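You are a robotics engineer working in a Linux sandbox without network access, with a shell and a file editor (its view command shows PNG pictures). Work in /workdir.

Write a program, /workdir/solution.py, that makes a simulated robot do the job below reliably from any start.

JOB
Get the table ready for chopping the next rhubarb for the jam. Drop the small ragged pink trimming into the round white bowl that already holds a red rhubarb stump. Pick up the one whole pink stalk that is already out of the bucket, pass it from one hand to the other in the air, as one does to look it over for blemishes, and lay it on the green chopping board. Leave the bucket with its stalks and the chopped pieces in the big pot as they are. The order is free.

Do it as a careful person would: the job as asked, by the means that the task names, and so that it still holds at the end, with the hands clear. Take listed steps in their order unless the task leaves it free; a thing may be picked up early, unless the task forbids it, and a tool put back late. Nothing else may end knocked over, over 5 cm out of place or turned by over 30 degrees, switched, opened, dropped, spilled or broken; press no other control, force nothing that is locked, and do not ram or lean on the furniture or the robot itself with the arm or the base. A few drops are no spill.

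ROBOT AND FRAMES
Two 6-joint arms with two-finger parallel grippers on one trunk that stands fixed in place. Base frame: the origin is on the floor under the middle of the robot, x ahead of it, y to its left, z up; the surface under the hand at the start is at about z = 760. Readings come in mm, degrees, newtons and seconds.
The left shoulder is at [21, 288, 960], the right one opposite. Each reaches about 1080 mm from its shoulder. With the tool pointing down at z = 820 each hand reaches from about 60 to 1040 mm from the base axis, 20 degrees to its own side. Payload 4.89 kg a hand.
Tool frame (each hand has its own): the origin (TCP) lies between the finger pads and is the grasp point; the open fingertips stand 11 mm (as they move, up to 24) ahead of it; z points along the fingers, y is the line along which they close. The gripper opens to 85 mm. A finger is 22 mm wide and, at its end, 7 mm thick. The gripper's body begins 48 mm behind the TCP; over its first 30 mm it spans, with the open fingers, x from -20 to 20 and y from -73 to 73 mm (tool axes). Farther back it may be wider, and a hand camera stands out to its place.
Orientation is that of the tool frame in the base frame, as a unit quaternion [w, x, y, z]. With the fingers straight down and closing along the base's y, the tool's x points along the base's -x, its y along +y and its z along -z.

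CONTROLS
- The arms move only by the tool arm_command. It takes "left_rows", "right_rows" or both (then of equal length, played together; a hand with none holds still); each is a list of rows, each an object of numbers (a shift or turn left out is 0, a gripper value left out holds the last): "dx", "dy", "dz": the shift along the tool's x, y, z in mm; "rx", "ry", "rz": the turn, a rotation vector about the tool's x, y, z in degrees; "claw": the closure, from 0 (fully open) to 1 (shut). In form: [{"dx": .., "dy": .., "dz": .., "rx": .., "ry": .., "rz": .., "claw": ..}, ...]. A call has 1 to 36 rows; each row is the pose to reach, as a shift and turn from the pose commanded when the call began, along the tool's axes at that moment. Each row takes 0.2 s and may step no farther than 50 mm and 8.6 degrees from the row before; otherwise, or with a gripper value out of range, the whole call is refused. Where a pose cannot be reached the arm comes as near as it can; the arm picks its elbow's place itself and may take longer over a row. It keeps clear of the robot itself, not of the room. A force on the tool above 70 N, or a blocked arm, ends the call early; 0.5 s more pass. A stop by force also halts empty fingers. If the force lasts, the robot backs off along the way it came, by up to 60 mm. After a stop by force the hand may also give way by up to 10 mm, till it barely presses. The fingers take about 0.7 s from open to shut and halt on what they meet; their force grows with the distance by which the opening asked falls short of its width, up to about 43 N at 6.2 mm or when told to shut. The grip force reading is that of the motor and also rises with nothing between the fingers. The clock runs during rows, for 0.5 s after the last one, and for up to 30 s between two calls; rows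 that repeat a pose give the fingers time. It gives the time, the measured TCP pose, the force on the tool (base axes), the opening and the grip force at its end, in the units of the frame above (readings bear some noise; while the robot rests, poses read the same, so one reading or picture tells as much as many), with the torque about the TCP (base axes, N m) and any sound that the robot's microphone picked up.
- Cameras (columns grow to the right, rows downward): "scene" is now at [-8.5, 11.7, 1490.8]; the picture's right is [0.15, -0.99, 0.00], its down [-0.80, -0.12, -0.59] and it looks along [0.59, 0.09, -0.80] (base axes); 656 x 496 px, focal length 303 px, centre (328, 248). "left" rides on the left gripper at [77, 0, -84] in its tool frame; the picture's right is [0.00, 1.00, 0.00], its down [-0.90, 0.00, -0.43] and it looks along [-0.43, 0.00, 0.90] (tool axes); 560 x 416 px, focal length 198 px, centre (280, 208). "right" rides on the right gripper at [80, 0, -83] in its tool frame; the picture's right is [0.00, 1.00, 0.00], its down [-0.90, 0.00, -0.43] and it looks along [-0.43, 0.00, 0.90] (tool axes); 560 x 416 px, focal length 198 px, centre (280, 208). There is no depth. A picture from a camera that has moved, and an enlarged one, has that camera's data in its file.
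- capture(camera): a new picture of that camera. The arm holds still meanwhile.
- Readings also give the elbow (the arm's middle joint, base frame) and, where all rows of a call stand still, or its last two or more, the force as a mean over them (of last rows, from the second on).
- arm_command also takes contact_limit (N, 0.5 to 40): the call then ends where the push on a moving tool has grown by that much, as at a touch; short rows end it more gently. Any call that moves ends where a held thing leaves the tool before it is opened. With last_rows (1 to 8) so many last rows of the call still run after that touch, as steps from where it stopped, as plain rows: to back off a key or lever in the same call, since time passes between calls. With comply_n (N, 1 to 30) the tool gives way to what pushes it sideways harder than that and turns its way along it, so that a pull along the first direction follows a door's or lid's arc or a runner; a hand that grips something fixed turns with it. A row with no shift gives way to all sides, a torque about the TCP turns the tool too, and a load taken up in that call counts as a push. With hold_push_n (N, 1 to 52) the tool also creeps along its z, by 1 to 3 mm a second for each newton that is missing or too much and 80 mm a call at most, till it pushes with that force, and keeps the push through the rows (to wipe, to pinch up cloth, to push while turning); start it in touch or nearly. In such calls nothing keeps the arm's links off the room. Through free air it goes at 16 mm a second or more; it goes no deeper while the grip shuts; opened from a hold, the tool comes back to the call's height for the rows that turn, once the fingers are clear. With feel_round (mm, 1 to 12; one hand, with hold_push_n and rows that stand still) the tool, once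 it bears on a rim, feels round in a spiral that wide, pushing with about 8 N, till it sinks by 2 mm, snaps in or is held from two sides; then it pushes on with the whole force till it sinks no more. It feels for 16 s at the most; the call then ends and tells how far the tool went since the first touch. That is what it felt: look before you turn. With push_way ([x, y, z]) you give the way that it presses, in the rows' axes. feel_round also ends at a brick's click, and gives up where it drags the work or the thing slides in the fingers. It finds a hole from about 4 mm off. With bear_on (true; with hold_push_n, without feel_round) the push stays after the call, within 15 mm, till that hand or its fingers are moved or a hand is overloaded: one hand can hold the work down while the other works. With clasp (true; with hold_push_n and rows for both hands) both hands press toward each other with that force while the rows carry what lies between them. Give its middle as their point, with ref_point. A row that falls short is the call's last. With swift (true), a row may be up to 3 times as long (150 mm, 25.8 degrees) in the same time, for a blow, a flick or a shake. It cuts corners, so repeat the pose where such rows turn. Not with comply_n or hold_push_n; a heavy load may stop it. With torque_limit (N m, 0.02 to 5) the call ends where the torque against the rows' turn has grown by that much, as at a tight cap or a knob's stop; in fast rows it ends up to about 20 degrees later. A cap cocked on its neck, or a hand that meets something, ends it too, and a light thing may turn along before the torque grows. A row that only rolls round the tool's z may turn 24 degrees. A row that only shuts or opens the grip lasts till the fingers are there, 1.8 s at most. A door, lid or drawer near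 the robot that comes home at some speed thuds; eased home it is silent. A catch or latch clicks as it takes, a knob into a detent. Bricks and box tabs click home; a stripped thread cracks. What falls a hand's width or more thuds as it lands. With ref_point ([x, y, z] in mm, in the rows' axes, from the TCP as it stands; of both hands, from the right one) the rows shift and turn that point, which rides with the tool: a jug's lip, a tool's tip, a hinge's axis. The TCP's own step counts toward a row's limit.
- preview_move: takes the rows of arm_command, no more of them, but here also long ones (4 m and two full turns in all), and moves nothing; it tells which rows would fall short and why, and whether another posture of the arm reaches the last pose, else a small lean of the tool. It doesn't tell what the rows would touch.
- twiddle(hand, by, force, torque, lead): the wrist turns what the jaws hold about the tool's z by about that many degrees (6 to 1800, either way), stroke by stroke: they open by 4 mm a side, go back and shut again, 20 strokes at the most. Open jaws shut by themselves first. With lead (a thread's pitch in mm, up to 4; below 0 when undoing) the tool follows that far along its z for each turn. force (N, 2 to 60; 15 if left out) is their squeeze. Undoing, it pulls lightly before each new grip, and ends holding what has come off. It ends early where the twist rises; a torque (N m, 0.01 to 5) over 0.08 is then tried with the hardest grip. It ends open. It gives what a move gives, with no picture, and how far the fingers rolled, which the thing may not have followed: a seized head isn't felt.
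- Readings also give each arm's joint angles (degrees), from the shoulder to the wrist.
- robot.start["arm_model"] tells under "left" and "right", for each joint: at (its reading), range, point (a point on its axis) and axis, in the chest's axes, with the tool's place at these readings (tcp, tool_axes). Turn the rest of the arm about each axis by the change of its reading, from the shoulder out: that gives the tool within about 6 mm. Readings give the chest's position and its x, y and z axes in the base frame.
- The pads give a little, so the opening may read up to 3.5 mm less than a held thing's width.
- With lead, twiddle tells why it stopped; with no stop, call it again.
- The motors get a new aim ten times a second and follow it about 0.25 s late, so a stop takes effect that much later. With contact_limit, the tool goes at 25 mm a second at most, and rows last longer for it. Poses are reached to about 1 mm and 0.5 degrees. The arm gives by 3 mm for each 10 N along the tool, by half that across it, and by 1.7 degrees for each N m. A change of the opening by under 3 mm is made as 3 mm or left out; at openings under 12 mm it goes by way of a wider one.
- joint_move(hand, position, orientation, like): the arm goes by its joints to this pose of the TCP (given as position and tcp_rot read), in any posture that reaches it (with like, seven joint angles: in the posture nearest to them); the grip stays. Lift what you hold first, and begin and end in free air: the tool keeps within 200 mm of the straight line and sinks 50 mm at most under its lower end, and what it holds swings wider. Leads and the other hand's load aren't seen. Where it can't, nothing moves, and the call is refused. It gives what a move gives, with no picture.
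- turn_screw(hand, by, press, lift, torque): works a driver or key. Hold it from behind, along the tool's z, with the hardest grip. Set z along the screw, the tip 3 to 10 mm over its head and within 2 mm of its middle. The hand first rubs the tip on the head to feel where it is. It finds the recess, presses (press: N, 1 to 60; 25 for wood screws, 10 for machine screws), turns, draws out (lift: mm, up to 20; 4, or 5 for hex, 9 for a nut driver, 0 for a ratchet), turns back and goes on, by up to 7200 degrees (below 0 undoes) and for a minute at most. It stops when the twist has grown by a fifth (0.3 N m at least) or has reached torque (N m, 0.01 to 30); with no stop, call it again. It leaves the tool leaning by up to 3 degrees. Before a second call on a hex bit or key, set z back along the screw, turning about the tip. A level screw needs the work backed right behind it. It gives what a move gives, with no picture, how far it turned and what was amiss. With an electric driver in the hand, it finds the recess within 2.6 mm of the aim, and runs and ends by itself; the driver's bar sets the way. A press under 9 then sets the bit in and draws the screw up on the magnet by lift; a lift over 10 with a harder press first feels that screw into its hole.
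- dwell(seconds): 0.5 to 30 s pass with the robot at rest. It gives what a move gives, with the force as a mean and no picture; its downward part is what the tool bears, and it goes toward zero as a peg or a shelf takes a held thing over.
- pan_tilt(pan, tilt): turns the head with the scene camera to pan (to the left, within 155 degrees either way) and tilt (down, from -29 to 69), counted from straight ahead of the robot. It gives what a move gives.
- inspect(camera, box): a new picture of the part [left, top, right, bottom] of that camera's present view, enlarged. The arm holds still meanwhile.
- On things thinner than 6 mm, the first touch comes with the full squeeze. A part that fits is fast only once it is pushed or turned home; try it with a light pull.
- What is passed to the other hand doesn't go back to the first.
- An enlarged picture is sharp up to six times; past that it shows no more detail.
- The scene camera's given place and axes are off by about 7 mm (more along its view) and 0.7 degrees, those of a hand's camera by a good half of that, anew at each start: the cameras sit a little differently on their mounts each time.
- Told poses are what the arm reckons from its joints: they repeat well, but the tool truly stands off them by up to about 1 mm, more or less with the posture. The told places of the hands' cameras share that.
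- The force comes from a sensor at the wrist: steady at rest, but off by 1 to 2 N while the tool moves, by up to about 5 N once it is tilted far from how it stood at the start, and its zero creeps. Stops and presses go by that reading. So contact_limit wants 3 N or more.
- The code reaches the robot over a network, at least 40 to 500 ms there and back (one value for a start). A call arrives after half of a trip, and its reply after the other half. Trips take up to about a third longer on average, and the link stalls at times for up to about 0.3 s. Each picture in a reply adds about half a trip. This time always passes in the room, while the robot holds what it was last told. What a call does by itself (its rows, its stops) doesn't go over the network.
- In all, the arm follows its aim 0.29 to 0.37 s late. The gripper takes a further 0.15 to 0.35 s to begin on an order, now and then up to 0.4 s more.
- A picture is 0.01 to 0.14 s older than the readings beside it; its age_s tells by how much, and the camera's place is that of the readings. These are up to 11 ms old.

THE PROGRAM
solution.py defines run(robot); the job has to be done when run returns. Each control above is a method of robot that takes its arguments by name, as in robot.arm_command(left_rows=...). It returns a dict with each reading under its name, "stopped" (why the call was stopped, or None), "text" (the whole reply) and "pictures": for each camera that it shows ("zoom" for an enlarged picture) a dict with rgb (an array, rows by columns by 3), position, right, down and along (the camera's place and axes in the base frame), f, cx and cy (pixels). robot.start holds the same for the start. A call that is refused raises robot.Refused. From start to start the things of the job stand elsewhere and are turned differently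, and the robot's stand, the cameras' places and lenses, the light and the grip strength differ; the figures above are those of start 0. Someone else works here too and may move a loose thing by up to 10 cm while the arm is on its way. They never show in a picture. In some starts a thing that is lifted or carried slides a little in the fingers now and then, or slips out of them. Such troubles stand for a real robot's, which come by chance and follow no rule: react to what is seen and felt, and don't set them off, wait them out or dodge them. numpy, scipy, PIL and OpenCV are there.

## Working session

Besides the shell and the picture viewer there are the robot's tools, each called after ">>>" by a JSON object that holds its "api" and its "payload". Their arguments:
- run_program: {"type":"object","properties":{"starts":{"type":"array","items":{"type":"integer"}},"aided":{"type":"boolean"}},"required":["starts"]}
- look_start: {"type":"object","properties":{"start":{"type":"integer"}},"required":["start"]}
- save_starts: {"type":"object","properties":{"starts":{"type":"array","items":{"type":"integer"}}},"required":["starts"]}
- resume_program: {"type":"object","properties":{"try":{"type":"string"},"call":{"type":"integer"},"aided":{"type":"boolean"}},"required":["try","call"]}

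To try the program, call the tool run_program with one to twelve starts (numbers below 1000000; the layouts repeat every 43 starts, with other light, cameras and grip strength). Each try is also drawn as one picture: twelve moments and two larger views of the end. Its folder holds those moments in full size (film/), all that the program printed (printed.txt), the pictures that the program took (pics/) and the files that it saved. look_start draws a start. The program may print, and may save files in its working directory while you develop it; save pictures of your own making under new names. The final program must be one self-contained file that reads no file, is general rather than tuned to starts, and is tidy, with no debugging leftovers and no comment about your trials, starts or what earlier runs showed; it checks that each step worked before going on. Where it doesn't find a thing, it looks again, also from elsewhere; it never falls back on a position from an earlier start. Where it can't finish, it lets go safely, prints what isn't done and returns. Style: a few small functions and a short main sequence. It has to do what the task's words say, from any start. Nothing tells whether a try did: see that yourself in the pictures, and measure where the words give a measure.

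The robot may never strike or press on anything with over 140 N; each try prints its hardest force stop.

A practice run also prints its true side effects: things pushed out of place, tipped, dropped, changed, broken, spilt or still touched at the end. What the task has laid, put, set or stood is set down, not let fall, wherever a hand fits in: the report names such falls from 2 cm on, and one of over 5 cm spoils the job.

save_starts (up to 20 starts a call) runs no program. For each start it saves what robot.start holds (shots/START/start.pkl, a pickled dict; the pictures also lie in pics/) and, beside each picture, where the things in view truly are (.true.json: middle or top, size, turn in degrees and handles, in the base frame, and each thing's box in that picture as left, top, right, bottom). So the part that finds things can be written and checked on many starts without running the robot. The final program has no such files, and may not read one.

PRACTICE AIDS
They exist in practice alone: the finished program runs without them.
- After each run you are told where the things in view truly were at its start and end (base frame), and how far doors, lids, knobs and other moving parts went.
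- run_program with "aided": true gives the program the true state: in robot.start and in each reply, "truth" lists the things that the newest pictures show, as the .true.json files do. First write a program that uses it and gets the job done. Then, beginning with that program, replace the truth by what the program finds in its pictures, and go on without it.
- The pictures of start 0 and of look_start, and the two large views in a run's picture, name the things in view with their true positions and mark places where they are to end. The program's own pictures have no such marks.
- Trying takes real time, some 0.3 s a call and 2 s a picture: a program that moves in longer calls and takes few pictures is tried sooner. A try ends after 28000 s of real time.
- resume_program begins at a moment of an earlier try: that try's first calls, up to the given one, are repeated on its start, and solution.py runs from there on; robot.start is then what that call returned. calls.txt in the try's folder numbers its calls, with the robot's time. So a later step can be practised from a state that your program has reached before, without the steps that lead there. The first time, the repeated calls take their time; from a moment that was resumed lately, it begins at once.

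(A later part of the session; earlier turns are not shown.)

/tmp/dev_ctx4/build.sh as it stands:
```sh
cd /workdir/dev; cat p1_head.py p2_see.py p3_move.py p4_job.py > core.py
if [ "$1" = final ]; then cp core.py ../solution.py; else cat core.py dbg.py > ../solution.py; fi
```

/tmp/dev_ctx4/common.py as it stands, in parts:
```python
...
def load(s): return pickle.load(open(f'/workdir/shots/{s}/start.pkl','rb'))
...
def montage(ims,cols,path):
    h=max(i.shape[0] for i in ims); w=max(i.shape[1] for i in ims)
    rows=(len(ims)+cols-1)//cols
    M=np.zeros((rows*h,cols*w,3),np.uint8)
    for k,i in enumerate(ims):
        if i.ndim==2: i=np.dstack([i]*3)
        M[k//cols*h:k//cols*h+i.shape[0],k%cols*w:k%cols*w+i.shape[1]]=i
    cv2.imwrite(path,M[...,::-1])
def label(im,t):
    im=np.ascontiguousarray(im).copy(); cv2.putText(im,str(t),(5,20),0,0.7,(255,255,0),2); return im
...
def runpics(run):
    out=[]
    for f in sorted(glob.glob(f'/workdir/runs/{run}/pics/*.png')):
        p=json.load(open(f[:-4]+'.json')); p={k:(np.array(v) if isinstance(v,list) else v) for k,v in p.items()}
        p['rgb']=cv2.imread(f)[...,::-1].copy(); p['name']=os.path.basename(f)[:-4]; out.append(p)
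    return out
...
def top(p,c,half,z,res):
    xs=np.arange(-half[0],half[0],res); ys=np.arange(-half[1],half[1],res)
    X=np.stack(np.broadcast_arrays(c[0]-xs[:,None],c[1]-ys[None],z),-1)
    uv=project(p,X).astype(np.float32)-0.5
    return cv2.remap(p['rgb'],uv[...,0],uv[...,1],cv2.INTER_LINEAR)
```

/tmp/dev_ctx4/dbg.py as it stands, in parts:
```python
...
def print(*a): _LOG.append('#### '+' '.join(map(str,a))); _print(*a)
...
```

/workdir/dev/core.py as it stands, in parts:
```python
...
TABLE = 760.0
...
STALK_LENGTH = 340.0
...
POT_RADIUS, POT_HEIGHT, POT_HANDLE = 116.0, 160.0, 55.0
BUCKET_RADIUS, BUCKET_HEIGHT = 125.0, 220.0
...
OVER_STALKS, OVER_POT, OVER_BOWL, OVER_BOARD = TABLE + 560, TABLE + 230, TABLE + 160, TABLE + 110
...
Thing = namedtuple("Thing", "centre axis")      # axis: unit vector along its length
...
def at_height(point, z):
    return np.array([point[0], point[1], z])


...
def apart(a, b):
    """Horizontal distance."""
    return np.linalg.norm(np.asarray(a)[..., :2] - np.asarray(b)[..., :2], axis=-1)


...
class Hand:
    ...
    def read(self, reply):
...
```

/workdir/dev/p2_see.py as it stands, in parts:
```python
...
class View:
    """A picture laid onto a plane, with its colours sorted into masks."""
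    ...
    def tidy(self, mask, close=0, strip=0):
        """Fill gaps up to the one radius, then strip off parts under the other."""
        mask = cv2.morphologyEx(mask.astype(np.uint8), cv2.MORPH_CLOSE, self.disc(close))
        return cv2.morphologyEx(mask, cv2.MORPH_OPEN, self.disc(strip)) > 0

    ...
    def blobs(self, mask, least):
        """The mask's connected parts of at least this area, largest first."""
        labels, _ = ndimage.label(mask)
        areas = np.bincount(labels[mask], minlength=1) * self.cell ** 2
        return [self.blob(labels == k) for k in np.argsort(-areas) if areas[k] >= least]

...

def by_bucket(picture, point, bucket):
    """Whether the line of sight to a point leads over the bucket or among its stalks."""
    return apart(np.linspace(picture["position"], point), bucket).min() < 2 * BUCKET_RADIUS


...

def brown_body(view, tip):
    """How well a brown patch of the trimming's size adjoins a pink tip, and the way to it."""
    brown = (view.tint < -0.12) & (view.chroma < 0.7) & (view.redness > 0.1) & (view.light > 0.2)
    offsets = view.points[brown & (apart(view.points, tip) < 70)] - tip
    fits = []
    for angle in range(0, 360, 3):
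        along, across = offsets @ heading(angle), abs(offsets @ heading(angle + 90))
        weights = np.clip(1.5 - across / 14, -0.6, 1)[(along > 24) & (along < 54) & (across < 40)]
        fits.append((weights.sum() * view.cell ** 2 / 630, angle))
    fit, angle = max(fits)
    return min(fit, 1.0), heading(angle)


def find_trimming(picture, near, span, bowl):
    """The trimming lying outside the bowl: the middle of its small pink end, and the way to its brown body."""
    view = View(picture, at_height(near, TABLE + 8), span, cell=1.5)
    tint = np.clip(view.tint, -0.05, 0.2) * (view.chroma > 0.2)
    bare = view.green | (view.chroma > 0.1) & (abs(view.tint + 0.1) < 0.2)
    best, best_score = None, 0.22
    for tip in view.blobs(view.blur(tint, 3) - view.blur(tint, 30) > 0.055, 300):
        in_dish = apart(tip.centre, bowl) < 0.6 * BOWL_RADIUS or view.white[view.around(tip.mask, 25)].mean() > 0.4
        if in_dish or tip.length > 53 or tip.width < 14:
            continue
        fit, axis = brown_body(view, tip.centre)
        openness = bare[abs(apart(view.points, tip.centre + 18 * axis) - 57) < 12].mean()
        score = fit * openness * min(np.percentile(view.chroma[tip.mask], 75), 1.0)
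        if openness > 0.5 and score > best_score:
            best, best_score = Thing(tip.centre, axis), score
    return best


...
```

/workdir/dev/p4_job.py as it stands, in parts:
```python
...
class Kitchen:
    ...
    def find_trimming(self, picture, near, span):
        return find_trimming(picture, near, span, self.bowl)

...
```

```bash
cd /workdir/dev && cat > /tmp/an.py <<'E'
import sys; sys.path.insert(0,'/workdir/dev')
import pickle, numpy as np, core as S, collections
R=pickle.load(open('/tmp/sweep.pkl','rb'))
by=collections.defaultdict(list)
for r in R: by[r['run']].append(r)
T=[];F=[]
for run,rs in by.items():
    med=lambda k: np.median([r[k] for r in rs if r[k] is not None],axis=0)
    bk,bw,pot=med('bucket'),med('bowl'),med('pot')
    bd=np.median([r['board'][0] for r in rs if r['board'] is not None],axis=0)
    msg=[]
    for r in rs:
        n=r['name'][:3]
        for k,m,tol in (('bucket',bk,60),('bowl',bw,20),('pot',pot,25)):
            if r[k] is None: msg.append(f'{n}:{k}-none')
            elif S.apart(r[k],m)>tol: msg.append(f'{n}:{k}{(r[k]-m)[:2].round()}')
        if r['board'] is None: msg.append(f'{n}:board-none')
        for c,l,w in r['rods']:
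            d=S.apart(np.linspace(r['cam'],c),bk).min()
            true= c[1]>50 and c[0]<650 or S.apart(c,bd)<60
            (T if true else F).append((round(d),run,n,c[:2].round(),round(l),round(w)))
        if r['trim'] is not None and S.apart(r['trim'][0],bw)>230: msg.append(f'{n}:TRIM{r["trim"][0][:2].round()}')
    print(run,(bk-bw)[:2].round(),' '.join(msg))
print('true min',sorted(T,key=lambda t:t[0])[:5],len(T))
print('false',len(F))
for f in sorted(F,key=lambda t:-t[0])[:25]: print(f)
E
python /tmp/an.py
```

```text
021_start1000 [-263. -361.] 080:bowl-none
021_start1003 [-261. -365.] 080:bowl-none
021_start1006 [-240. -341.] 004:bucket[  52. -357.] 080:pot-none
021_start1012 [-262. -378.] 
021_start1015 [-270. -365.] 105:TRIM[445. 465.] 107:bowl-none
021_start1018 [-267. -371.] 
021_start1033 [-266. -375.] 
021_start1036 [-268. -378.] 170:TRIM[482. 516.] 172:pot-none
021_start1039 [-255. -374.] 076:TRIM[491. 435.]
035_start2024 [-265. -368.] 
035_start2026 [-269. -371.] 079:bowl-none
035_start2028 [-250. -364.] 
035_start2030 [-279. -377.] 099:TRIM[568. 441.] 101:pot-none 101:TRIM[602. -68.]
035_start2032 [-265. -361.] 079:bowl-none
035_start2034 [-258. -372.] 
035_start2036 [-268. -369.] 082:bowl-none 082:pot-none
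035_start2040 [-266. -374.] 076:TRIM[456. 501.]
035_start2043 [-265. -362.] 105:bowl-none 105:pot-none
035_start2045 [-264. -384.] 
035_start2048 [-262. -373.] 
035_start2052 [-264. -370.] 079:bowl-none 079:pot-none
038_start3010 [-256. -374.] 
038_start3012 [-269. -377.] 080:bowl-none 080:pot-none
038_start3014 [-258. -379.] 096:TRIM[486. 503.] 098:pot-none
038_start3017 [-263. -386.] 078:TRIM[508. 451.]
038_start3020 [-261. -379.] 081:bowl-none 081:pot-none
038_start3022 [-256. -377.] 080:pot-none 080:TRIM[539. -10.]
038_start3026 [-259. -376.] 110:TRIM[600. -22.]
038_start3031 [-271. -374.] 079:TRIM[570. 429.] 081:pot-none 081:TRIM[600. -69.]
038_start3035 [-271. -384.] 082:pot-none
038_start3038 [-270. -371.] 081:bowl-none 081:pot-none
038_start3039 [-253. -362.] 
045_start4000 [-262. -382.] 082:pot-none
045_start4003 [-264. -366.] 096:pot-none
045_start4006 [-270. -382.] 077:TRIM[491. 446.]
045_start4009 [-259. -378.] 079:bowl-none
045_start4012 [-259. -367.] 
045_start4015 [-263. -376.] 
045_start4017 [-259. -373.] 045:TRIM[798. 203.]
045_start4019 [-255. -359.] 079:TRIM[503. 367.] 081:bowl-none 081:pot-none
045_start4022 [-261. -379.] 077:TRIM[482. 487.] 080:TRIM[522.  -6.]
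045_start4025 [-264. -377.] 077:TRIM[447. 481.] 080:bowl-none
045_start4027 [-256. -365.] 081:bowl-none 081:pot-none
045_start4029 [-271. -380.] 
true min [(361, '045_start4019', '090', array([ 418., -236.]), 320, 22), (361, '045_start4019', '091', array([ 418., -236.]), 321, 22), (363, '021_start1000', '089', array([ 418., -236.]), 332, 22), (363, '021_start1000', '090', array([ 418., -236.]), 332, 22), (363, '035_start2043', '113', array([ 414., -238.]), 324, 20)] 598
false 12
(131, '038_start3014', '003', array([ 950., -674.]), 292, 22)
(131, '038_start3020', '004', array([ 854., -731.]), 296, 29)
(123, '045_start4012', '097', array([ 949., -649.]), 298, 31)
(123, '045_start4012', '107', array([ 948., -649.]), 297, 32)
(122, '045_start4012', '011', array([ 947., -648.]), 300, 33)
(122, '045_start4012', '064', array([ 947., -649.]), 298, 34)
(122, '045_start4012', '108', array([ 948., -649.]), 297, 32)
(122, '045_start4012', '110', array([ 948., -649.]), 299, 34)
(9, '038_start3026', '003', array([ 797., -724.]), 322, 36)
(7, '045_start4022', '080', array([ 710., -715.]), 318, 36)
(3, '038_start3014', '003', array([ 692., -719.]), 298, 35)
(2, '035_start2045', '003', array([ 775., -723.]), 291, 34)
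```

```bash
cd /workdir/dev && python - <<'E'
import sys; sys.path.insert(0,'/workdir/dev')
from common import *
ims=[]
for run,n,c in (('045_start4017','045',[798,203]),('045_start4006','077',[491,446]),('045_start4022','080',[522,-6]),('038_start3026','110',[600,-22])):
    p=[p for p in runpics(run) if p['name'].startswith(n)][0]
    t=top(p,c,(200,200),768,1.0).copy(); cv2.circle(t,(200,200),30,(0,255,255),1); ims.append(label(t,run[-4:]+' '+n))
montage(ims,2,'/workdir/v/a.png')
E
```

```text
(no output)
```

View /workdir/v/a.png

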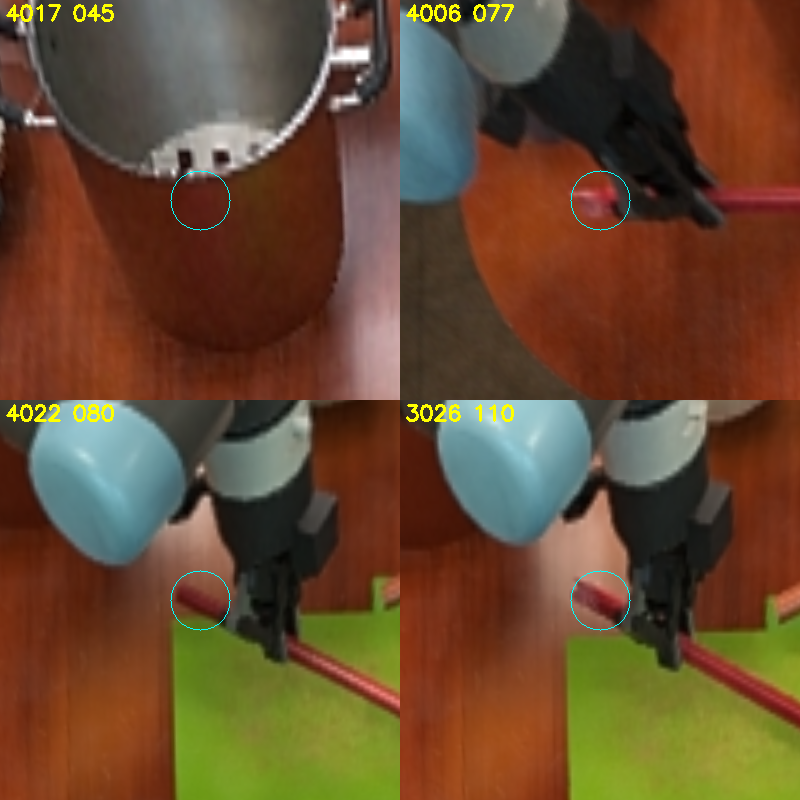

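```bash
cd /workdir/dev && python - <<'E'
s=open('p2_see.py').read()
old=s[s.index('def by_bucket('):s.index('def brown_body')]
new='''def screened(picture, point, top, radius):
    """Whether the line of sight to a point passes through an upright cylinder with this top."""
    sight = np.linspace(picture["position"], point)
    return ((apart(sight, top) < radius) & (sight[:, 2] < top[2])).any()


def find_stalk(picture, near, span, bucket):
    """The one whole stalk that lies by itself, clear of those in the bucket."""
    view = View(picture, at_height(near, TABLE + 12), span)
    red_on_green = view.tidy(view.green, close=22) & (view.redness > 0.3)
    rods = [b for b in view.blobs(view.tidy(view.pink | red_on_green, close=5, strip=4), 2500)
            if 0.82 < b.length / STALK_LENGTH < 1.15 and b.width < 36
            and not screened(picture, b.centre, at_height(bucket, OVER_STALKS), 2 * BUCKET_RADIUS)]
    if not rods:
        return None
    rod = max(rods, key=lambda b: np.median(view.rosiness[b.mask]))
    return Thing(rod.centre, rod.axis)


'''
s=s.replace(old,new)
s=s.replace('def find_trimming(picture, near, span, bowl):','def find_trimming(picture, near, span, bowl, pot):')
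s=s.replace('if in_dish or tip.length > 53 or tip.width < 14:','if in_dish or tip.length > 53 or tip.width < 14 or screened(picture, tip.centre, pot, POT_RADIUS):')
open('p2_see.py','w').write(s)
s=open('p4_job.py').read()
s=s.replace('find_trimming(picture, near, span, self.bowl)','find_trimming(picture, near, span, self.bowl, self.pot)')
open('p4_job.py','w').write(s)
E
bash build.sh final; awk 'length>120' core.py; diff /tmp/solution_v4.py ../solution.py
cat > /tmp/an2.py <<'E'
import sys; sys.path.insert(0,'/workdir/dev')
from common import *
import core as S, collections, importlib.util
from multiprocessing import Pool
spec=importlib.util.spec_from_file_location('old','/tmp/solution_v4.py'); O=importlib.util.module_from_spec(spec); spec.loader.exec_module(O)
R=pickle.load(open('/tmp/sweep.pkl','rb'))
by=collections.defaultdict(list)
for r in R: by[r['run']].append(r)
def one(run):
    cv2.setNumThreads(1)
    rs=by[run]; med=lambda k: np.median([r[k] for r in rs if r[k] is not None],axis=0)
    bk,bw,pot=med('bucket'),med('bowl'),med('pot'); out=[]; n=0
    for p in runpics(run):
        if p['name'].startswith('000'): continue
        near,span=([600,0],(950,1600)) if 'scene' in p['name'] else (p['position'][:2],(700,700))
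        for nm,a,b in (('stalk',O.find_stalk(p,near,span),S.find_stalk(p,near,span,bk)),('trim',O.find_trimming(p,near,span,bw),S.find_trimming(p,near,span,bw,pot))):
            f=lambda t: None if t is None else tuple(t.centre[:2].round().tolist()); n+=1
            if f(a)!=f(b): out.append((run,p['name'],nm,f(a),f(b)))
    return out,n
with Pool(2) as P:
    res=P.map(one,[r for r in by if r[:3] in('038','045')],1)
for o,n in res:
    for x in o: print(x)
print(sum(n for o,n in res))
E
timeout 570 python /tmp/an2.py
```

```text
213,214c213,220
< def find_stalk(picture, near, span):
<     """The one whole stalk that lies by itself."""
---
> def screened(picture, point, top, radius):
>     """Whether the line of sight to a point passes through an upright cylinder with this top."""
>     sight = np.linspace(picture["position"], point)
>     return ((apart(sight, top) < radius) & (sight[:, 2] < top[2])).any()
> 
> 
> def find_stalk(picture, near, span, bucket):
>     """The one whole stalk that lies by itself, clear of those in the bucket."""
218c224,225
<             if 0.82 < b.length / STALK_LENGTH < 1.15 and b.width < 36]
---
>             if 0.82 < b.length / STALK_LENGTH < 1.15 and b.width < 36
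>             and not screened(picture, b.centre, at_height(bucket, OVER_STALKS), 2 * BUCKET_RADIUS)]
238c245
< def find_trimming(picture, near, span, bowl):
---
> def find_trimming(picture, near, span, bowl, pot):
246c253
<         if in_dish or tip.length > 53 or tip.width < 14:
---
>         if in_dish or tip.length > 53 or tip.width < 14 or screened(picture, tip.centre, pot, POT_RADIUS):
499c506,509
<         return find_trimming(picture, near, span, self.bowl)
---
>         return find_trimming(picture, near, span, self.bowl, self.pot)
> 
>     def find_stalk(self, picture, near, span):
>         return find_stalk(picture, near, span, self.bucket)
735c745
<     stalk = kitchen.search(find_stalk, "stalk")
---
>     stalk = kitchen.search(kitchen.find_stalk, "stalk")
742c752
<         last, stalk = stalk, hand.seek(find_stalk, stalk.centre, (640, 640))
---
>         last, stalk = stalk, hand.seek(kitchen.find_stalk, stalk.centre, (640, 640))
815c825
<     stalk, board = kitchen.search(find_stalk, "stalk"), kitchen.search(find_board, "board")
---
>     stalk, board = kitchen.search(kitchen.find_stalk, "stalk"), kitchen.search(find_board, "board")
('045_start4012', '097_scene', 'stalk', (949.0, -649.0), None)
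('045_start4012', '107_scene', 'stalk', (948.0, -649.0), (410.0, -123.0))
('045_start4012', '108_scene', 'stalk', (948.0, -649.0), (409.0, -124.0))
('045_start4012', '110_scene', 'stalk', (948.0, -649.0), (410.0, -123.0))
('045_start4017', '045_scene', 'trim', (798.0, 203.0), None)
('045_start4022', '080_scene', 'stalk', (710.0, -715.0), None)
1048
```

>>> {"api": "run_program", "payload": {"starts": [5031,5033,5034,5036,5037,5039,5040,5045,5048,5050,5053,5058]}}

```text
start 5031: the simulator could not run this start; take another

start 5033: the program ran to its end; ended at 144 s after 71 calls; force stops 0; side effects: none; picture: runs/046_start5033/film.png
truly, at the start (base frame, mm): rhubarb trimming middle [665.0, -115.0, 765.0], turned -88.0 degrees; scrap bowl middle [810.0, -180.0, 794.0], turned 90.0 degrees; rhubarb stalk middle [475.0, 141.0, 769.0], turned -138.0 degrees; chopping board middle [474.0, -179.0, 764.0], turned 91.0 degrees; rhubarb stalk middle [502.0, -437.0, 962.0], turned 91.0 degrees; rhubarb stalk middle [581.0, -473.0, 1023.0], turned 97.0 degrees; rhubarb stalk middle [596.0, -452.0, 959.0], turned 40.0 degrees; rhubarb stalk middle [561.0, -439.0, 902.0], turned 95.0 degrees; rhubarb stalk middle [477.0, -511.0, 967.0], turned 109.0 degrees; rhubarb stalk middle [487.0, -520.0, 1001.0], turned 152.0 degrees; rhubarb stalk middle [527.0, -486.0, 901.0], turned 58.0 degrees; rhubarb stalk middle [538.0, -526.0, 996.0], turned 163.0 degrees; rhubarb stalk middle [521.0, -546.0, 961.0], turned 115.0 degrees; rhubarb stalk middle [500.0, -552.0, 969.0], turned -155.0 degrees; rhubarb stalk middle [627.0, -498.0, 959.0], turned -9.0 degrees; rhubarb stalk middle [571.0, -523.0, 934.0], turned 119.0 degrees
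truly, at the end (base frame, mm): rhubarb trimming middle [808.0, -168.0, 790.0], turned -96.0 degrees; scrap bowl middle [810.0, -180.0, 794.0], turned 90.0 degrees; rhubarb stalk middle [456.0, -175.0, 777.0], turned -121.0 degrees; chopping board middle [474.0, -179.0, 764.0], turned 91.0 degrees
truly, parts that move: bucket handle turns from 0 (shut) to 251 (open) degrees: -0 at the start, -0 to -0 on the way, -0 at the end; shutter button slides from 0 (shut) to 2 (open) mm: -0 at the start, -0 to -0 on the way, -0 at the end
done: the trimming into the bowl
done: the stalk onto the board

start 5034: the program ran to its end; ended at 151 s after 86 calls; force stops 0; side effects: none; picture: runs/046_start5034/film.png
truly, at the start (base frame, mm): rhubarb trimming middle [613.0, -94.0, 765.0], turned -24.0 degrees; scrap bowl middle [760.0, -130.0, 794.0], turned 90.0 degrees; rhubarb stalk middle [353.0, 224.0, 769.0], turned 103.0 degrees; chopping board middle [424.0, -129.0, 764.0], turned 91.0 degrees; rhubarb stalk middle [452.0, -387.0, 962.0], turned 91.0 degrees; rhubarb stalk middle [531.0, -423.0, 1023.0], turned 97.0 degrees; rhubarb stalk middle [546.0, -402.0, 959.0], turned 40.0 degrees; rhubarb stalk middle [437.0, -470.0, 1001.0], turned 152.0 degrees; rhubarb stalk middle [427.0, -461.0, 967.0], turned 109.0 degrees; rhubarb stalk middle [488.0, -476.0, 996.0], turned 163.0 degrees; rhubarb stalk middle [511.0, -389.0, 902.0], turned 95.0 degrees; rhubarb stalk middle [477.0, -436.0, 901.0], turned 58.0 degrees; rhubarb stalk middle [577.0, -448.0, 959.0], turned -9.0 degrees; rhubarb stalk middle [471.0, -496.0, 961.0], turned 115.0 degrees; rhubarb stalk middle [450.0, -502.0, 969.0], turned -155.0 degrees; rhubarb stalk middle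 [429.0, -516.0, 991.0], turned 134.0 degrees
truly, at the end (base frame, mm): rhubarb trimming middle [761.0, -140.0, 798.0], turned 41.0 degrees; scrap bowl middle [760.0, -130.0, 794.0], turned 90.0 degrees; rhubarb stalk middle [409.0, -125.0, 777.0], turned 59.0 degrees; chopping board middle [424.0, -129.0, 764.0], turned 91.0 degrees; rhubarb stalk middle [452.0, -387.0, 962.0], turned 91.0 degrees; rhubarb stalk middle [437.0, -470.0, 1001.0], turned 152.0 degrees; sugar tub middle [610.0, 500.0, 833.0], turned 50.0 degrees; rhubarb stalk middle [531.0, -423.0, 1023.0], turned 97.0 degrees; rhubarb stalk middle [427.0, -461.0, 967.0], turned 109.0 degrees
truly, parts that move: bucket handle turns from 0 (shut) to 251 (open) degrees: -0 at the start, -0 to -0 on the way, -0 at the end; shutter button slides from 0 (shut) to 2 (open) mm: -0 at the start, -0 to -0 on the way, -0 at the end
done: the trimming into the bowl
done: the stalk onto the board

start 5036: the simulator could not run this start; take another

start 5037: the program ran to its end; ended at 136 s after 71 calls; force stops 0; side effects: none; picture: runs/046_start5037/film.png
truly, at the start (base frame, mm): rhubarb trimming middle [561.0, -263.0, 765.0], turned 90.0 degrees; scrap bowl middle [710.0, -230.0, 794.0], turned 90.0 degrees; rhubarb stalk middle [325.0, 184.0, 769.0], turned 136.0 degrees; chopping board middle [374.0, -229.0, 764.0], turned 91.0 degrees; rhubarb stalk middle [481.0, -523.0, 1023.0], turned 97.0 degrees; rhubarb stalk middle [540.0, -570.0, 988.0], turned 88.0 degrees; rhubarb stalk middle [527.0, -548.0, 959.0], turned -9.0 degrees; rhubarb stalk middle [496.0, -502.0, 959.0], turned 40.0 degrees; rhubarb stalk middle [565.0, -584.0, 933.0], turned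 -31.0 degrees; rhubarb stalk middle [438.0, -576.0, 996.0], turned 163.0 degrees; rhubarb stalk middle [539.0, -529.0, 907.0], turned 7.0 degrees; rhubarb stalk middle [471.0, -573.0, 934.0], turned 119.0 degrees; rhubarb stalk middle [402.0, -487.0, 962.0], turned 91.0 degrees; rhubarb stalk middle [497.0, -565.0, 913.0], turned -7.0 degrees; rhubarb stalk middle [518.0, -557.0, 897.0], turned 1.0 degrees; rhubarb stalk middle [471.0, -639.0, 964.0], turned 140.0 degrees
truly, at the end (base frame, mm): rhubarb trimming middle [716.0, -240.0, 796.0], turned 90.0 degrees; scrap bowl middle [710.0, -230.0, 794.0], turned 90.0 degrees; rhubarb stalk middle [371.0, -234.0, 777.0], turned 60.0 degrees; chopping board middle [374.0, -229.0, 764.0], turned 91.0 degrees; sugar tub middle [560.0, 400.0, 833.0], turned 50.0 degrees
truly, parts that move: shutter button slides from 0 (shut) to 2 (open) mm: -0 at the start, -0 to -0 on the way, -0 at the end; bucket handle turns from 0 (shut) to 251 (open) degrees: -0 at the start, -0 to -0 on the way, -0 at the end
done: the trimming into the bowl
done: the stalk onto the board

start 5039: the program ran to its end; ended at 147 s after 71 calls; force stops 0; side effects: none; picture: runs/046_start5039/film.png
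truly, at the start (base frame, mm): rhubarb trimming middle [661.0, -263.0, 765.0], turned 90.0 degrees; scrap bowl middle [810.0, -230.0, 794.0], turned 90.0 degrees; rhubarb stalk middle [425.0, 235.0, 769.0], turned 114.0 degrees; chopping board middle [474.0, -229.0, 764.0], turned 91.0 degrees; rhubarb stalk middle [502.0, -487.0, 962.0], turned 91.0 degrees; rhubarb stalk middle [581.0, -523.0, 1023.0], turned 97.0 degrees; rhubarb stalk middle [487.0, -570.0, 1001.0], turned 152.0 degrees; rhubarb stalk middle [477.0, -561.0, 967.0], turned 109.0 degrees; rhubarb stalk middle [596.0, -502.0, 959.0], turned 40.0 degrees; rhubarb stalk middle [538.0, -576.0, 996.0], turned 163.0 degrees; rhubarb stalk middle [561.0, -489.0, 902.0], turned 95.0 degrees; rhubarb stalk middle [527.0, -536.0, 901.0], turned 58.0 degrees; rhubarb stalk middle [500.0, -602.0, 969.0], turned -155.0 degrees; rhubarb stalk middle [479.0, -616.0, 991.0], turned 134.0 degrees; rhubarb stalk middle [521.0, -596.0, 961.0], turned 115.0 degrees; rhubarb stalk middle [473.0, -615.0, 975.0], turned 180.0 degrees
truly, at the end (base frame, mm): rhubarb trimming middle [814.0, -241.0, 797.0], turned 87.0 degrees; scrap bowl middle [810.0, -230.0, 794.0], turned 90.0 degrees; rhubarb stalk middle [467.0, -234.0, 777.0], turned 60.0 degrees; chopping board middle [474.0, -229.0, 764.0], turned 91.0 degrees
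truly, parts that move: shutter button slides from 0 (shut) to 2 (open) mm: -0 at the start, -0 to -0 on the way, -0 at the end; bucket handle turns from 0 (shut) to 251 (open) degrees: -0 at the start, -0 to -0 on the way, -0 at the end
done: the trimming into the bowl
done: the stalk onto the board

start 5040: the program ran to its end; ended at 163 s after 90 calls; force stops 0; side effects: none; picture: runs/046_start5040/film.png
truly, at the start (base frame, mm): rhubarb trimming middle [675.0, -144.0, 765.0], turned -13.0 degrees; scrap bowl middle [810.0, -180.0, 794.0], turned 90.0 degrees; rhubarb stalk middle [443.0, 209.0, 769.0], turned -126.0 degrees; chopping board middle [474.0, -178.0, 764.0], turned 91.0 degrees; rhubarb stalk middle [502.0, -437.0, 962.0], turned 91.0 degrees; rhubarb stalk middle [581.0, -473.0, 1023.0], turned 97.0 degrees; rhubarb stalk middle [488.0, -520.0, 1001.0], turned 152.0 degrees; rhubarb stalk middle [477.0, -511.0, 967.0], turned 109.0 degrees; rhubarb stalk middle [596.0, -452.0, 959.0], turned 40.0 degrees; rhubarb stalk middle [539.0, -526.0, 996.0], turned 163.0 degrees; rhubarb stalk middle [561.0, -438.0, 902.0], turned 95.0 degrees; rhubarb stalk middle [500.0, -552.0, 969.0], turned -155.0 degrees; rhubarb stalk middle [479.0, -566.0, 991.0], turned 134.0 degrees; rhubarb stalk middle [527.0, -486.0, 901.0], turned 58.0 degrees; rhubarb stalk middle [521.0, -545.0, 961.0], turned 115.0 degrees; rhubarb stalk middle [473.0, -565.0, 975.0], turned 180.0 degrees
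truly, at the end (base frame, mm): rhubarb trimming middle [804.0, -168.0, 789.0], turned -74.0 degrees; scrap bowl middle [810.0, -180.0, 794.0], turned 90.0 degrees; rhubarb stalk middle [451.0, -175.0, 777.0], turned -122.0 degrees; chopping board middle [474.0, -178.0, 764.0], turned 91.0 degrees
truly, parts that move: shutter button slides from 0 (shut) to 2 (open) mm: -0 at the start, -0 to -0 on the way, -0 at the end; bucket handle turns from 0 (shut) to 251 (open) degrees: -0 at the start, -0 to -0 on the way, -0 at the end
done: the trimming into the bowl
done: the stalk onto the board

start 5045: the program ran to its end; ended at 143 s after 71 calls; force stops 0; side effects: none; picture: runs/046_start5045/film.png
truly, at the start (base frame, mm): rhubarb trimming middle [550.0, -134.0, 765.0], turned -174.0 degrees; scrap bowl middle [710.0, -180.0, 794.0], turned 90.0 degrees; rhubarb stalk middle [335.0, 254.0, 769.0], turned 26.0 degrees; chopping board middle [374.0, -179.0, 764.0], turned 91.0 degrees; rhubarb stalk middle [402.0, -437.0, 962.0], turned 91.0 degrees; rhubarb stalk middle [481.0, -473.0, 1023.0], turned 97.0 degrees; rhubarb stalk middle [496.0, -452.0, 959.0], turned 40.0 degrees; rhubarb stalk middle [461.0, -439.0, 902.0], turned 95.0 degrees; stock pot middle [663.0, 124.0, 840.0], turned 94.0 degrees; rhubarb stalk middle [377.0, -511.0, 967.0], turned 109.0 degrees; rhubarb stalk middle [387.0, -520.0, 1001.0], turned 152.0 degrees; rhubarb stalk middle [427.0, -486.0, 901.0], turned 58.0 degrees; rhubarb stalk middle [438.0, -526.0, 996.0], turned 163.0 degrees; rhubarb piece middle [593.0, 118.0, 775.0], turned 90.0 degrees; rhubarb piece middle [628.0, 121.0, 775.0], turned 90.0 degrees; rhubarb piece middle [626.0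, 156.0, 772.0], turned 90.0 degrees
truly, at the end (base frame, mm): rhubarb trimming middle [702.0, -181.0, 788.0], turned 162.0 degrees; scrap bowl middle [710.0, -180.0, 794.0], turned 90.0 degrees; rhubarb stalk middle [356.0, -180.0, 777.0], turned 58.0 degrees; chopping board middle [374.0, -179.0, 764.0], turned 91.0 degrees; sugar tub middle [560.0, 450.0, 833.0], turned 50.0 degrees; rhubarb stalk middle [402.0, -437.0, 962.0], turned 91.0 degrees; rhubarb stalk middle [481.0, -473.0, 1023.0], turned 97.0 degrees; rhubarb stalk middle [387.0, -520.0, 1001.0], turned 152.0 degrees
truly, parts that move: shutter button slides from 0 (shut) to 2 (open) mm: -0 at the start, -0 to -0 on the way, -0 at the end; bucket handle turns from 0 (shut) to 251 (open) degrees: -0 at the start, -0 to -0 on the way, -0 at the end
done: the trimming into the bowl
done: the stalk onto the board

start 5048: the program ran to its end; ended at 122 s after 71 calls; force stops 0; side effects: none; picture: runs/046_start5048/film.png
truly, at the start (base frame, mm): rhubarb trimming middle [599.0, -147.0, 765.0], turned 175.0 degrees; scrap bowl middle [760.0, -180.0, 794.0], turned 90.0 degrees; rhubarb stalk middle [370.0, 214.0, 769.0], turned -95.0 degrees; chopping board middle [424.0, -179.0, 764.0], turned 91.0 degrees; rhubarb stalk middle [452.0, -437.0, 962.0], turned 91.0 degrees; rhubarb stalk middle [531.0, -473.0, 1023.0], turned 97.0 degrees; rhubarb stalk middle [546.0, -452.0, 959.0], turned 40.0 degrees; rhubarb stalk middle [437.0, -520.0, 1001.0], turned 152.0 degrees; rhubarb stalk middle [427.0, -511.0, 967.0], turned 109.0 degrees; rhubarb stalk middle [511.0, -439.0, 902.0], turned 95.0 degrees; rhubarb stalk middle [488.0, -526.0, 996.0], turned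 163.0 degrees; stock pot middle [713.0, 124.0, 840.0], turned 94.0 degrees; rhubarb stalk middle [477.0, -486.0, 901.0], turned 58.0 degrees; rhubarb stalk middle [471.0, -546.0, 961.0], turned 115.0 degrees; rhubarb stalk middle [450.0, -552.0, 969.0], turned -155.0 degrees; rhubarb stalk middle [577.0, -498.0, 959.0], turned -9.0 degrees
truly, at the end (base frame, mm): rhubarb trimming middle [752.0, -182.0, 788.0], turned 166.0 degrees; scrap bowl middle [760.0, -180.0, 794.0], turned 90.0 degrees; rhubarb stalk middle [408.0, -174.0, 777.0], turned -121.0 degrees; chopping board middle [424.0, -179.0, 764.0], turned 91.0 degrees; sugar tub middle [610.0, 450.0, 833.0], turned 50.0 degrees; rhubarb stalk middle [452.0, -437.0, 962.0], turned 91.0 degrees
truly, parts that move: shutter button slides from 0 (shut) to 2 (open) mm: -0 at the start, -0 to -0 on the way, -0 at the end; bucket handle turns from 0 (shut) to 251 (open) degrees: -0 at the start, -0 to -0 on the way, -0 at the end
done: the trimming into the bowl
done: the stalk onto the board

start 5050: the program ran to its end; ended at 122 s after 71 calls; force stops 0; side effects: none; picture: runs/046_start5050/film.png
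truly, at the start (base frame, mm): rhubarb trimming middle [560.0, -88.0, 765.0], turned -150.0 degrees; scrap bowl middle [710.0, -130.0, 794.0], turned 90.0 degrees; rhubarb stalk middle [381.0, 328.0, 769.0], turned 78.0 degrees; chopping board middle [374.0, -129.0, 764.0], turned 91.0 degrees; rhubarb stalk middle [481.0, -423.0, 1023.0], turned 97.0 degrees; rhubarb stalk middle [496.0, -402.0, 959.0], turned 40.0 degrees; rhubarb stalk middle [402.0, -387.0, 962.0], turned 91.0 degrees; rhubarb stalk middle [527.0, -448.0, 959.0], turned -9.0 degrees; rhubarb stalk middle [540.0, -470.0, 988.0], turned 88.0 degrees; rhubarb stalk middle [461.0, -389.0, 902.0], turned 95.0 degrees; rhubarb stalk middle [539.0, -429.0, 907.0], turned 7.0 degrees; stock pot middle [663.0, 174.0, 840.0], turned 94.0 degrees; rhubarb stalk middle [438.0, -476.0, 996.0], turned 163.0 degrees; rhubarb stalk middle [518.0, -457.0, 897.0], turned 1.0 degrees; rhubarb stalk middle [565.0, -484.0, 933.0], turned -31.0 degrees; rhubarb stalk middle [471.0, -473.0, 934.0], turned 119.0 degrees
truly, at the end (base frame, mm): rhubarb trimming middle [716.0, -123.0, 794.0], turned -152.0 degrees; scrap bowl middle [710.0, -130.0, 794.0], turned 90.0 degrees; rhubarb stalk middle [362.0, -132.0, 777.0], turned 60.0 degrees; chopping board middle [374.0, -129.0, 764.0], turned 91.0 degrees; rhubarb stalk middle [402.0, -387.0, 962.0], turned 91.0 degrees; rhubarb stalk middle [481.0, -423.0, 1023.0], turned 97.0 degrees; sugar tub middle [560.0, 500.0, 833.0], turned 50.0 degrees; rhubarb stalk middle [387.0, -470.0, 1001.0], turned 152.0 degrees; rhubarb stalk middle [377.0, -461.0, 967.0], turned 109.0 degrees; rhubarb stalk middle [438.0, -476.0, 996.0], turned 163.0 degrees; rhubarb stalk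 middle [379.0, -516.0, 991.0], turned 134.0 degrees; rhubarb stalk middle [373.0, -515.0, 975.0], turned 180.0 degrees
truly, parts that move: shutter button slides from 0 (shut) to 2 (open) mm: -0 at the start, -0 to -0 on the way, -0 at the end; bucket handle turns from 0 (shut) to 251 (open) degrees: -0 at the start, -0 to -0 on the way, -0 at the end
done: the trimming into the bowl
done: the stalk onto the board

start 5053: the program ran to its end; ended at 137 s after 71 calls; force stops 0; side effects: none; picture: runs/046_start5053/film.png
truly, at the start (base frame, mm): rhubarb trimming middle [611.0, -262.0, 765.0], turned 90.0 degrees; scrap bowl middle [760.0, -230.0, 794.0], turned 90.0 degrees; rhubarb stalk middle [357.0, 100.0, 769.0], turned 128.0 degrees; chopping board middle [424.0, -228.0, 764.0], turned 91.0 degrees; rhubarb stalk middle [452.0, -487.0, 962.0], turned 91.0 degrees; stock pot middle [713.0, 74.0, 840.0], turned 94.0 degrees; rhubarb stalk middle [531.0, -523.0, 1023.0], turned 97.0 degrees; rhubarb stalk middle [438.0, -570.0, 1001.0], turned 152.0 degrees; rhubarb stalk middle [427.0, -561.0, 967.0], turned 109.0 degrees; rhubarb stalk middle [546.0, -502.0, 959.0], turned 40.0 degrees; rhubarb piece middle [678.0, 71.0, 775.0], turned 90.0 degrees; rhubarb stalk middle [511.0, -488.0, 902.0], turned 95.0 degrees; rhubarb piece middle [681.0, 36.0, 773.0], turned 90.0 degrees; rhubarb stalk middle [489.0, -576.0, 996.0], turned 163.0 degrees; rhubarb stalk middle [477.0, -536.0, 901.0], turned 58.0 degrees; rhubarb piece middle [711.0, 109.0, 772.0], turned 90.0 degrees
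truly, at the end (base frame, mm): rhubarb trimming middle [764.0, -241.0, 797.0], turned 84.0 degrees; scrap bowl middle [760.0, -230.0, 794.0], turned 90.0 degrees; rhubarb stalk middle [419.0, -237.0, 777.0], turned 59.0 degrees; chopping board middle [424.0, -228.0, 764.0], turned 91.0 degrees; sugar tub middle [610.0, 400.0, 833.0], turned 50.0 degrees
truly, parts that move: shutter button slides from 0 (shut) to 2 (open) mm: -0 at the start, -0 to -0 on the way, -0 at the end; bucket handle turns from 0 (shut) to 251 (open) degrees: -0 at the start, -0 to -0 on the way, -0 at the end
done: the trimming into the bowl
done: the stalk onto the board

start 5058: the program ran to its end; ended at 157 s after 71 calls; force stops 0; side effects: none; picture: runs/046_start5058/film.png
truly, at the start (base frame, mm): rhubarb trimming middle [635.0, -152.0, 765.0], turned -178.0 degrees; scrap bowl middle [760.0, -180.0, 794.0], turned 90.0 degrees; rhubarb stalk middle [375.0, 226.0, 769.0], turned 61.0 degrees; chopping board middle [424.0, -179.0, 764.0], turned 91.0 degrees; rhubarb stalk middle [531.0, -473.0, 1023.0], turned 97.0 degrees; rhubarb stalk middle [452.0, -437.0, 962.0], turned 91.0 degrees; rhubarb stalk middle [546.0, -452.0, 959.0], turned 40.0 degrees; rhubarb stalk middle [577.0, -498.0, 959.0], turned -9.0 degrees; rhubarb stalk middle [590.0, -520.0, 988.0], turned 88.0 degrees; rhubarb stalk middle [488.0, -526.0, 996.0], turned 163.0 degrees; rhubarb stalk middle [511.0, -439.0, 902.0], turned 95.0 degrees; rhubarb stalk middle [437.0, -520.0, 1001.0], turned 152.0 degrees; rhubarb stalk middle [589.0, -479.0, 907.0], turned 7.0 degrees; rhubarb stalk middle [427.0, -511.0, 967.0], turned 109.0 degrees; rhubarb stalk middle [521.0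, -523.0, 934.0], turned 119.0 degrees; rhubarb stalk middle [477.0, -486.0, 901.0], turned 58.0 degrees
truly, at the end (base frame, mm): rhubarb trimming middle [763.0, -178.0, 794.0], turned -166.0 degrees; scrap bowl middle [760.0, -180.0, 794.0], turned 90.0 degrees; rhubarb stalk middle [400.0, -180.0, 777.0], turned 59.0 degrees; chopping board middle [424.0, -179.0, 764.0], turned 91.0 degrees; sugar tub middle [610.0, 450.0, 833.0], turned 50.0 degrees; rhubarb stalk middle [452.0, -437.0, 962.0], turned 91.0 degrees
truly, parts that move: shutter button slides from 0 (shut) to 2 (open) mm: -0 at the start, -0 to -0 on the way, -0 at the end; bucket handle turns from 0 (shut) to 251 (open) degrees: -0 at the start, -0 to -0 on the way, -0 at the end
done: the trimming into the bowl
done: the stalk onto the board
```

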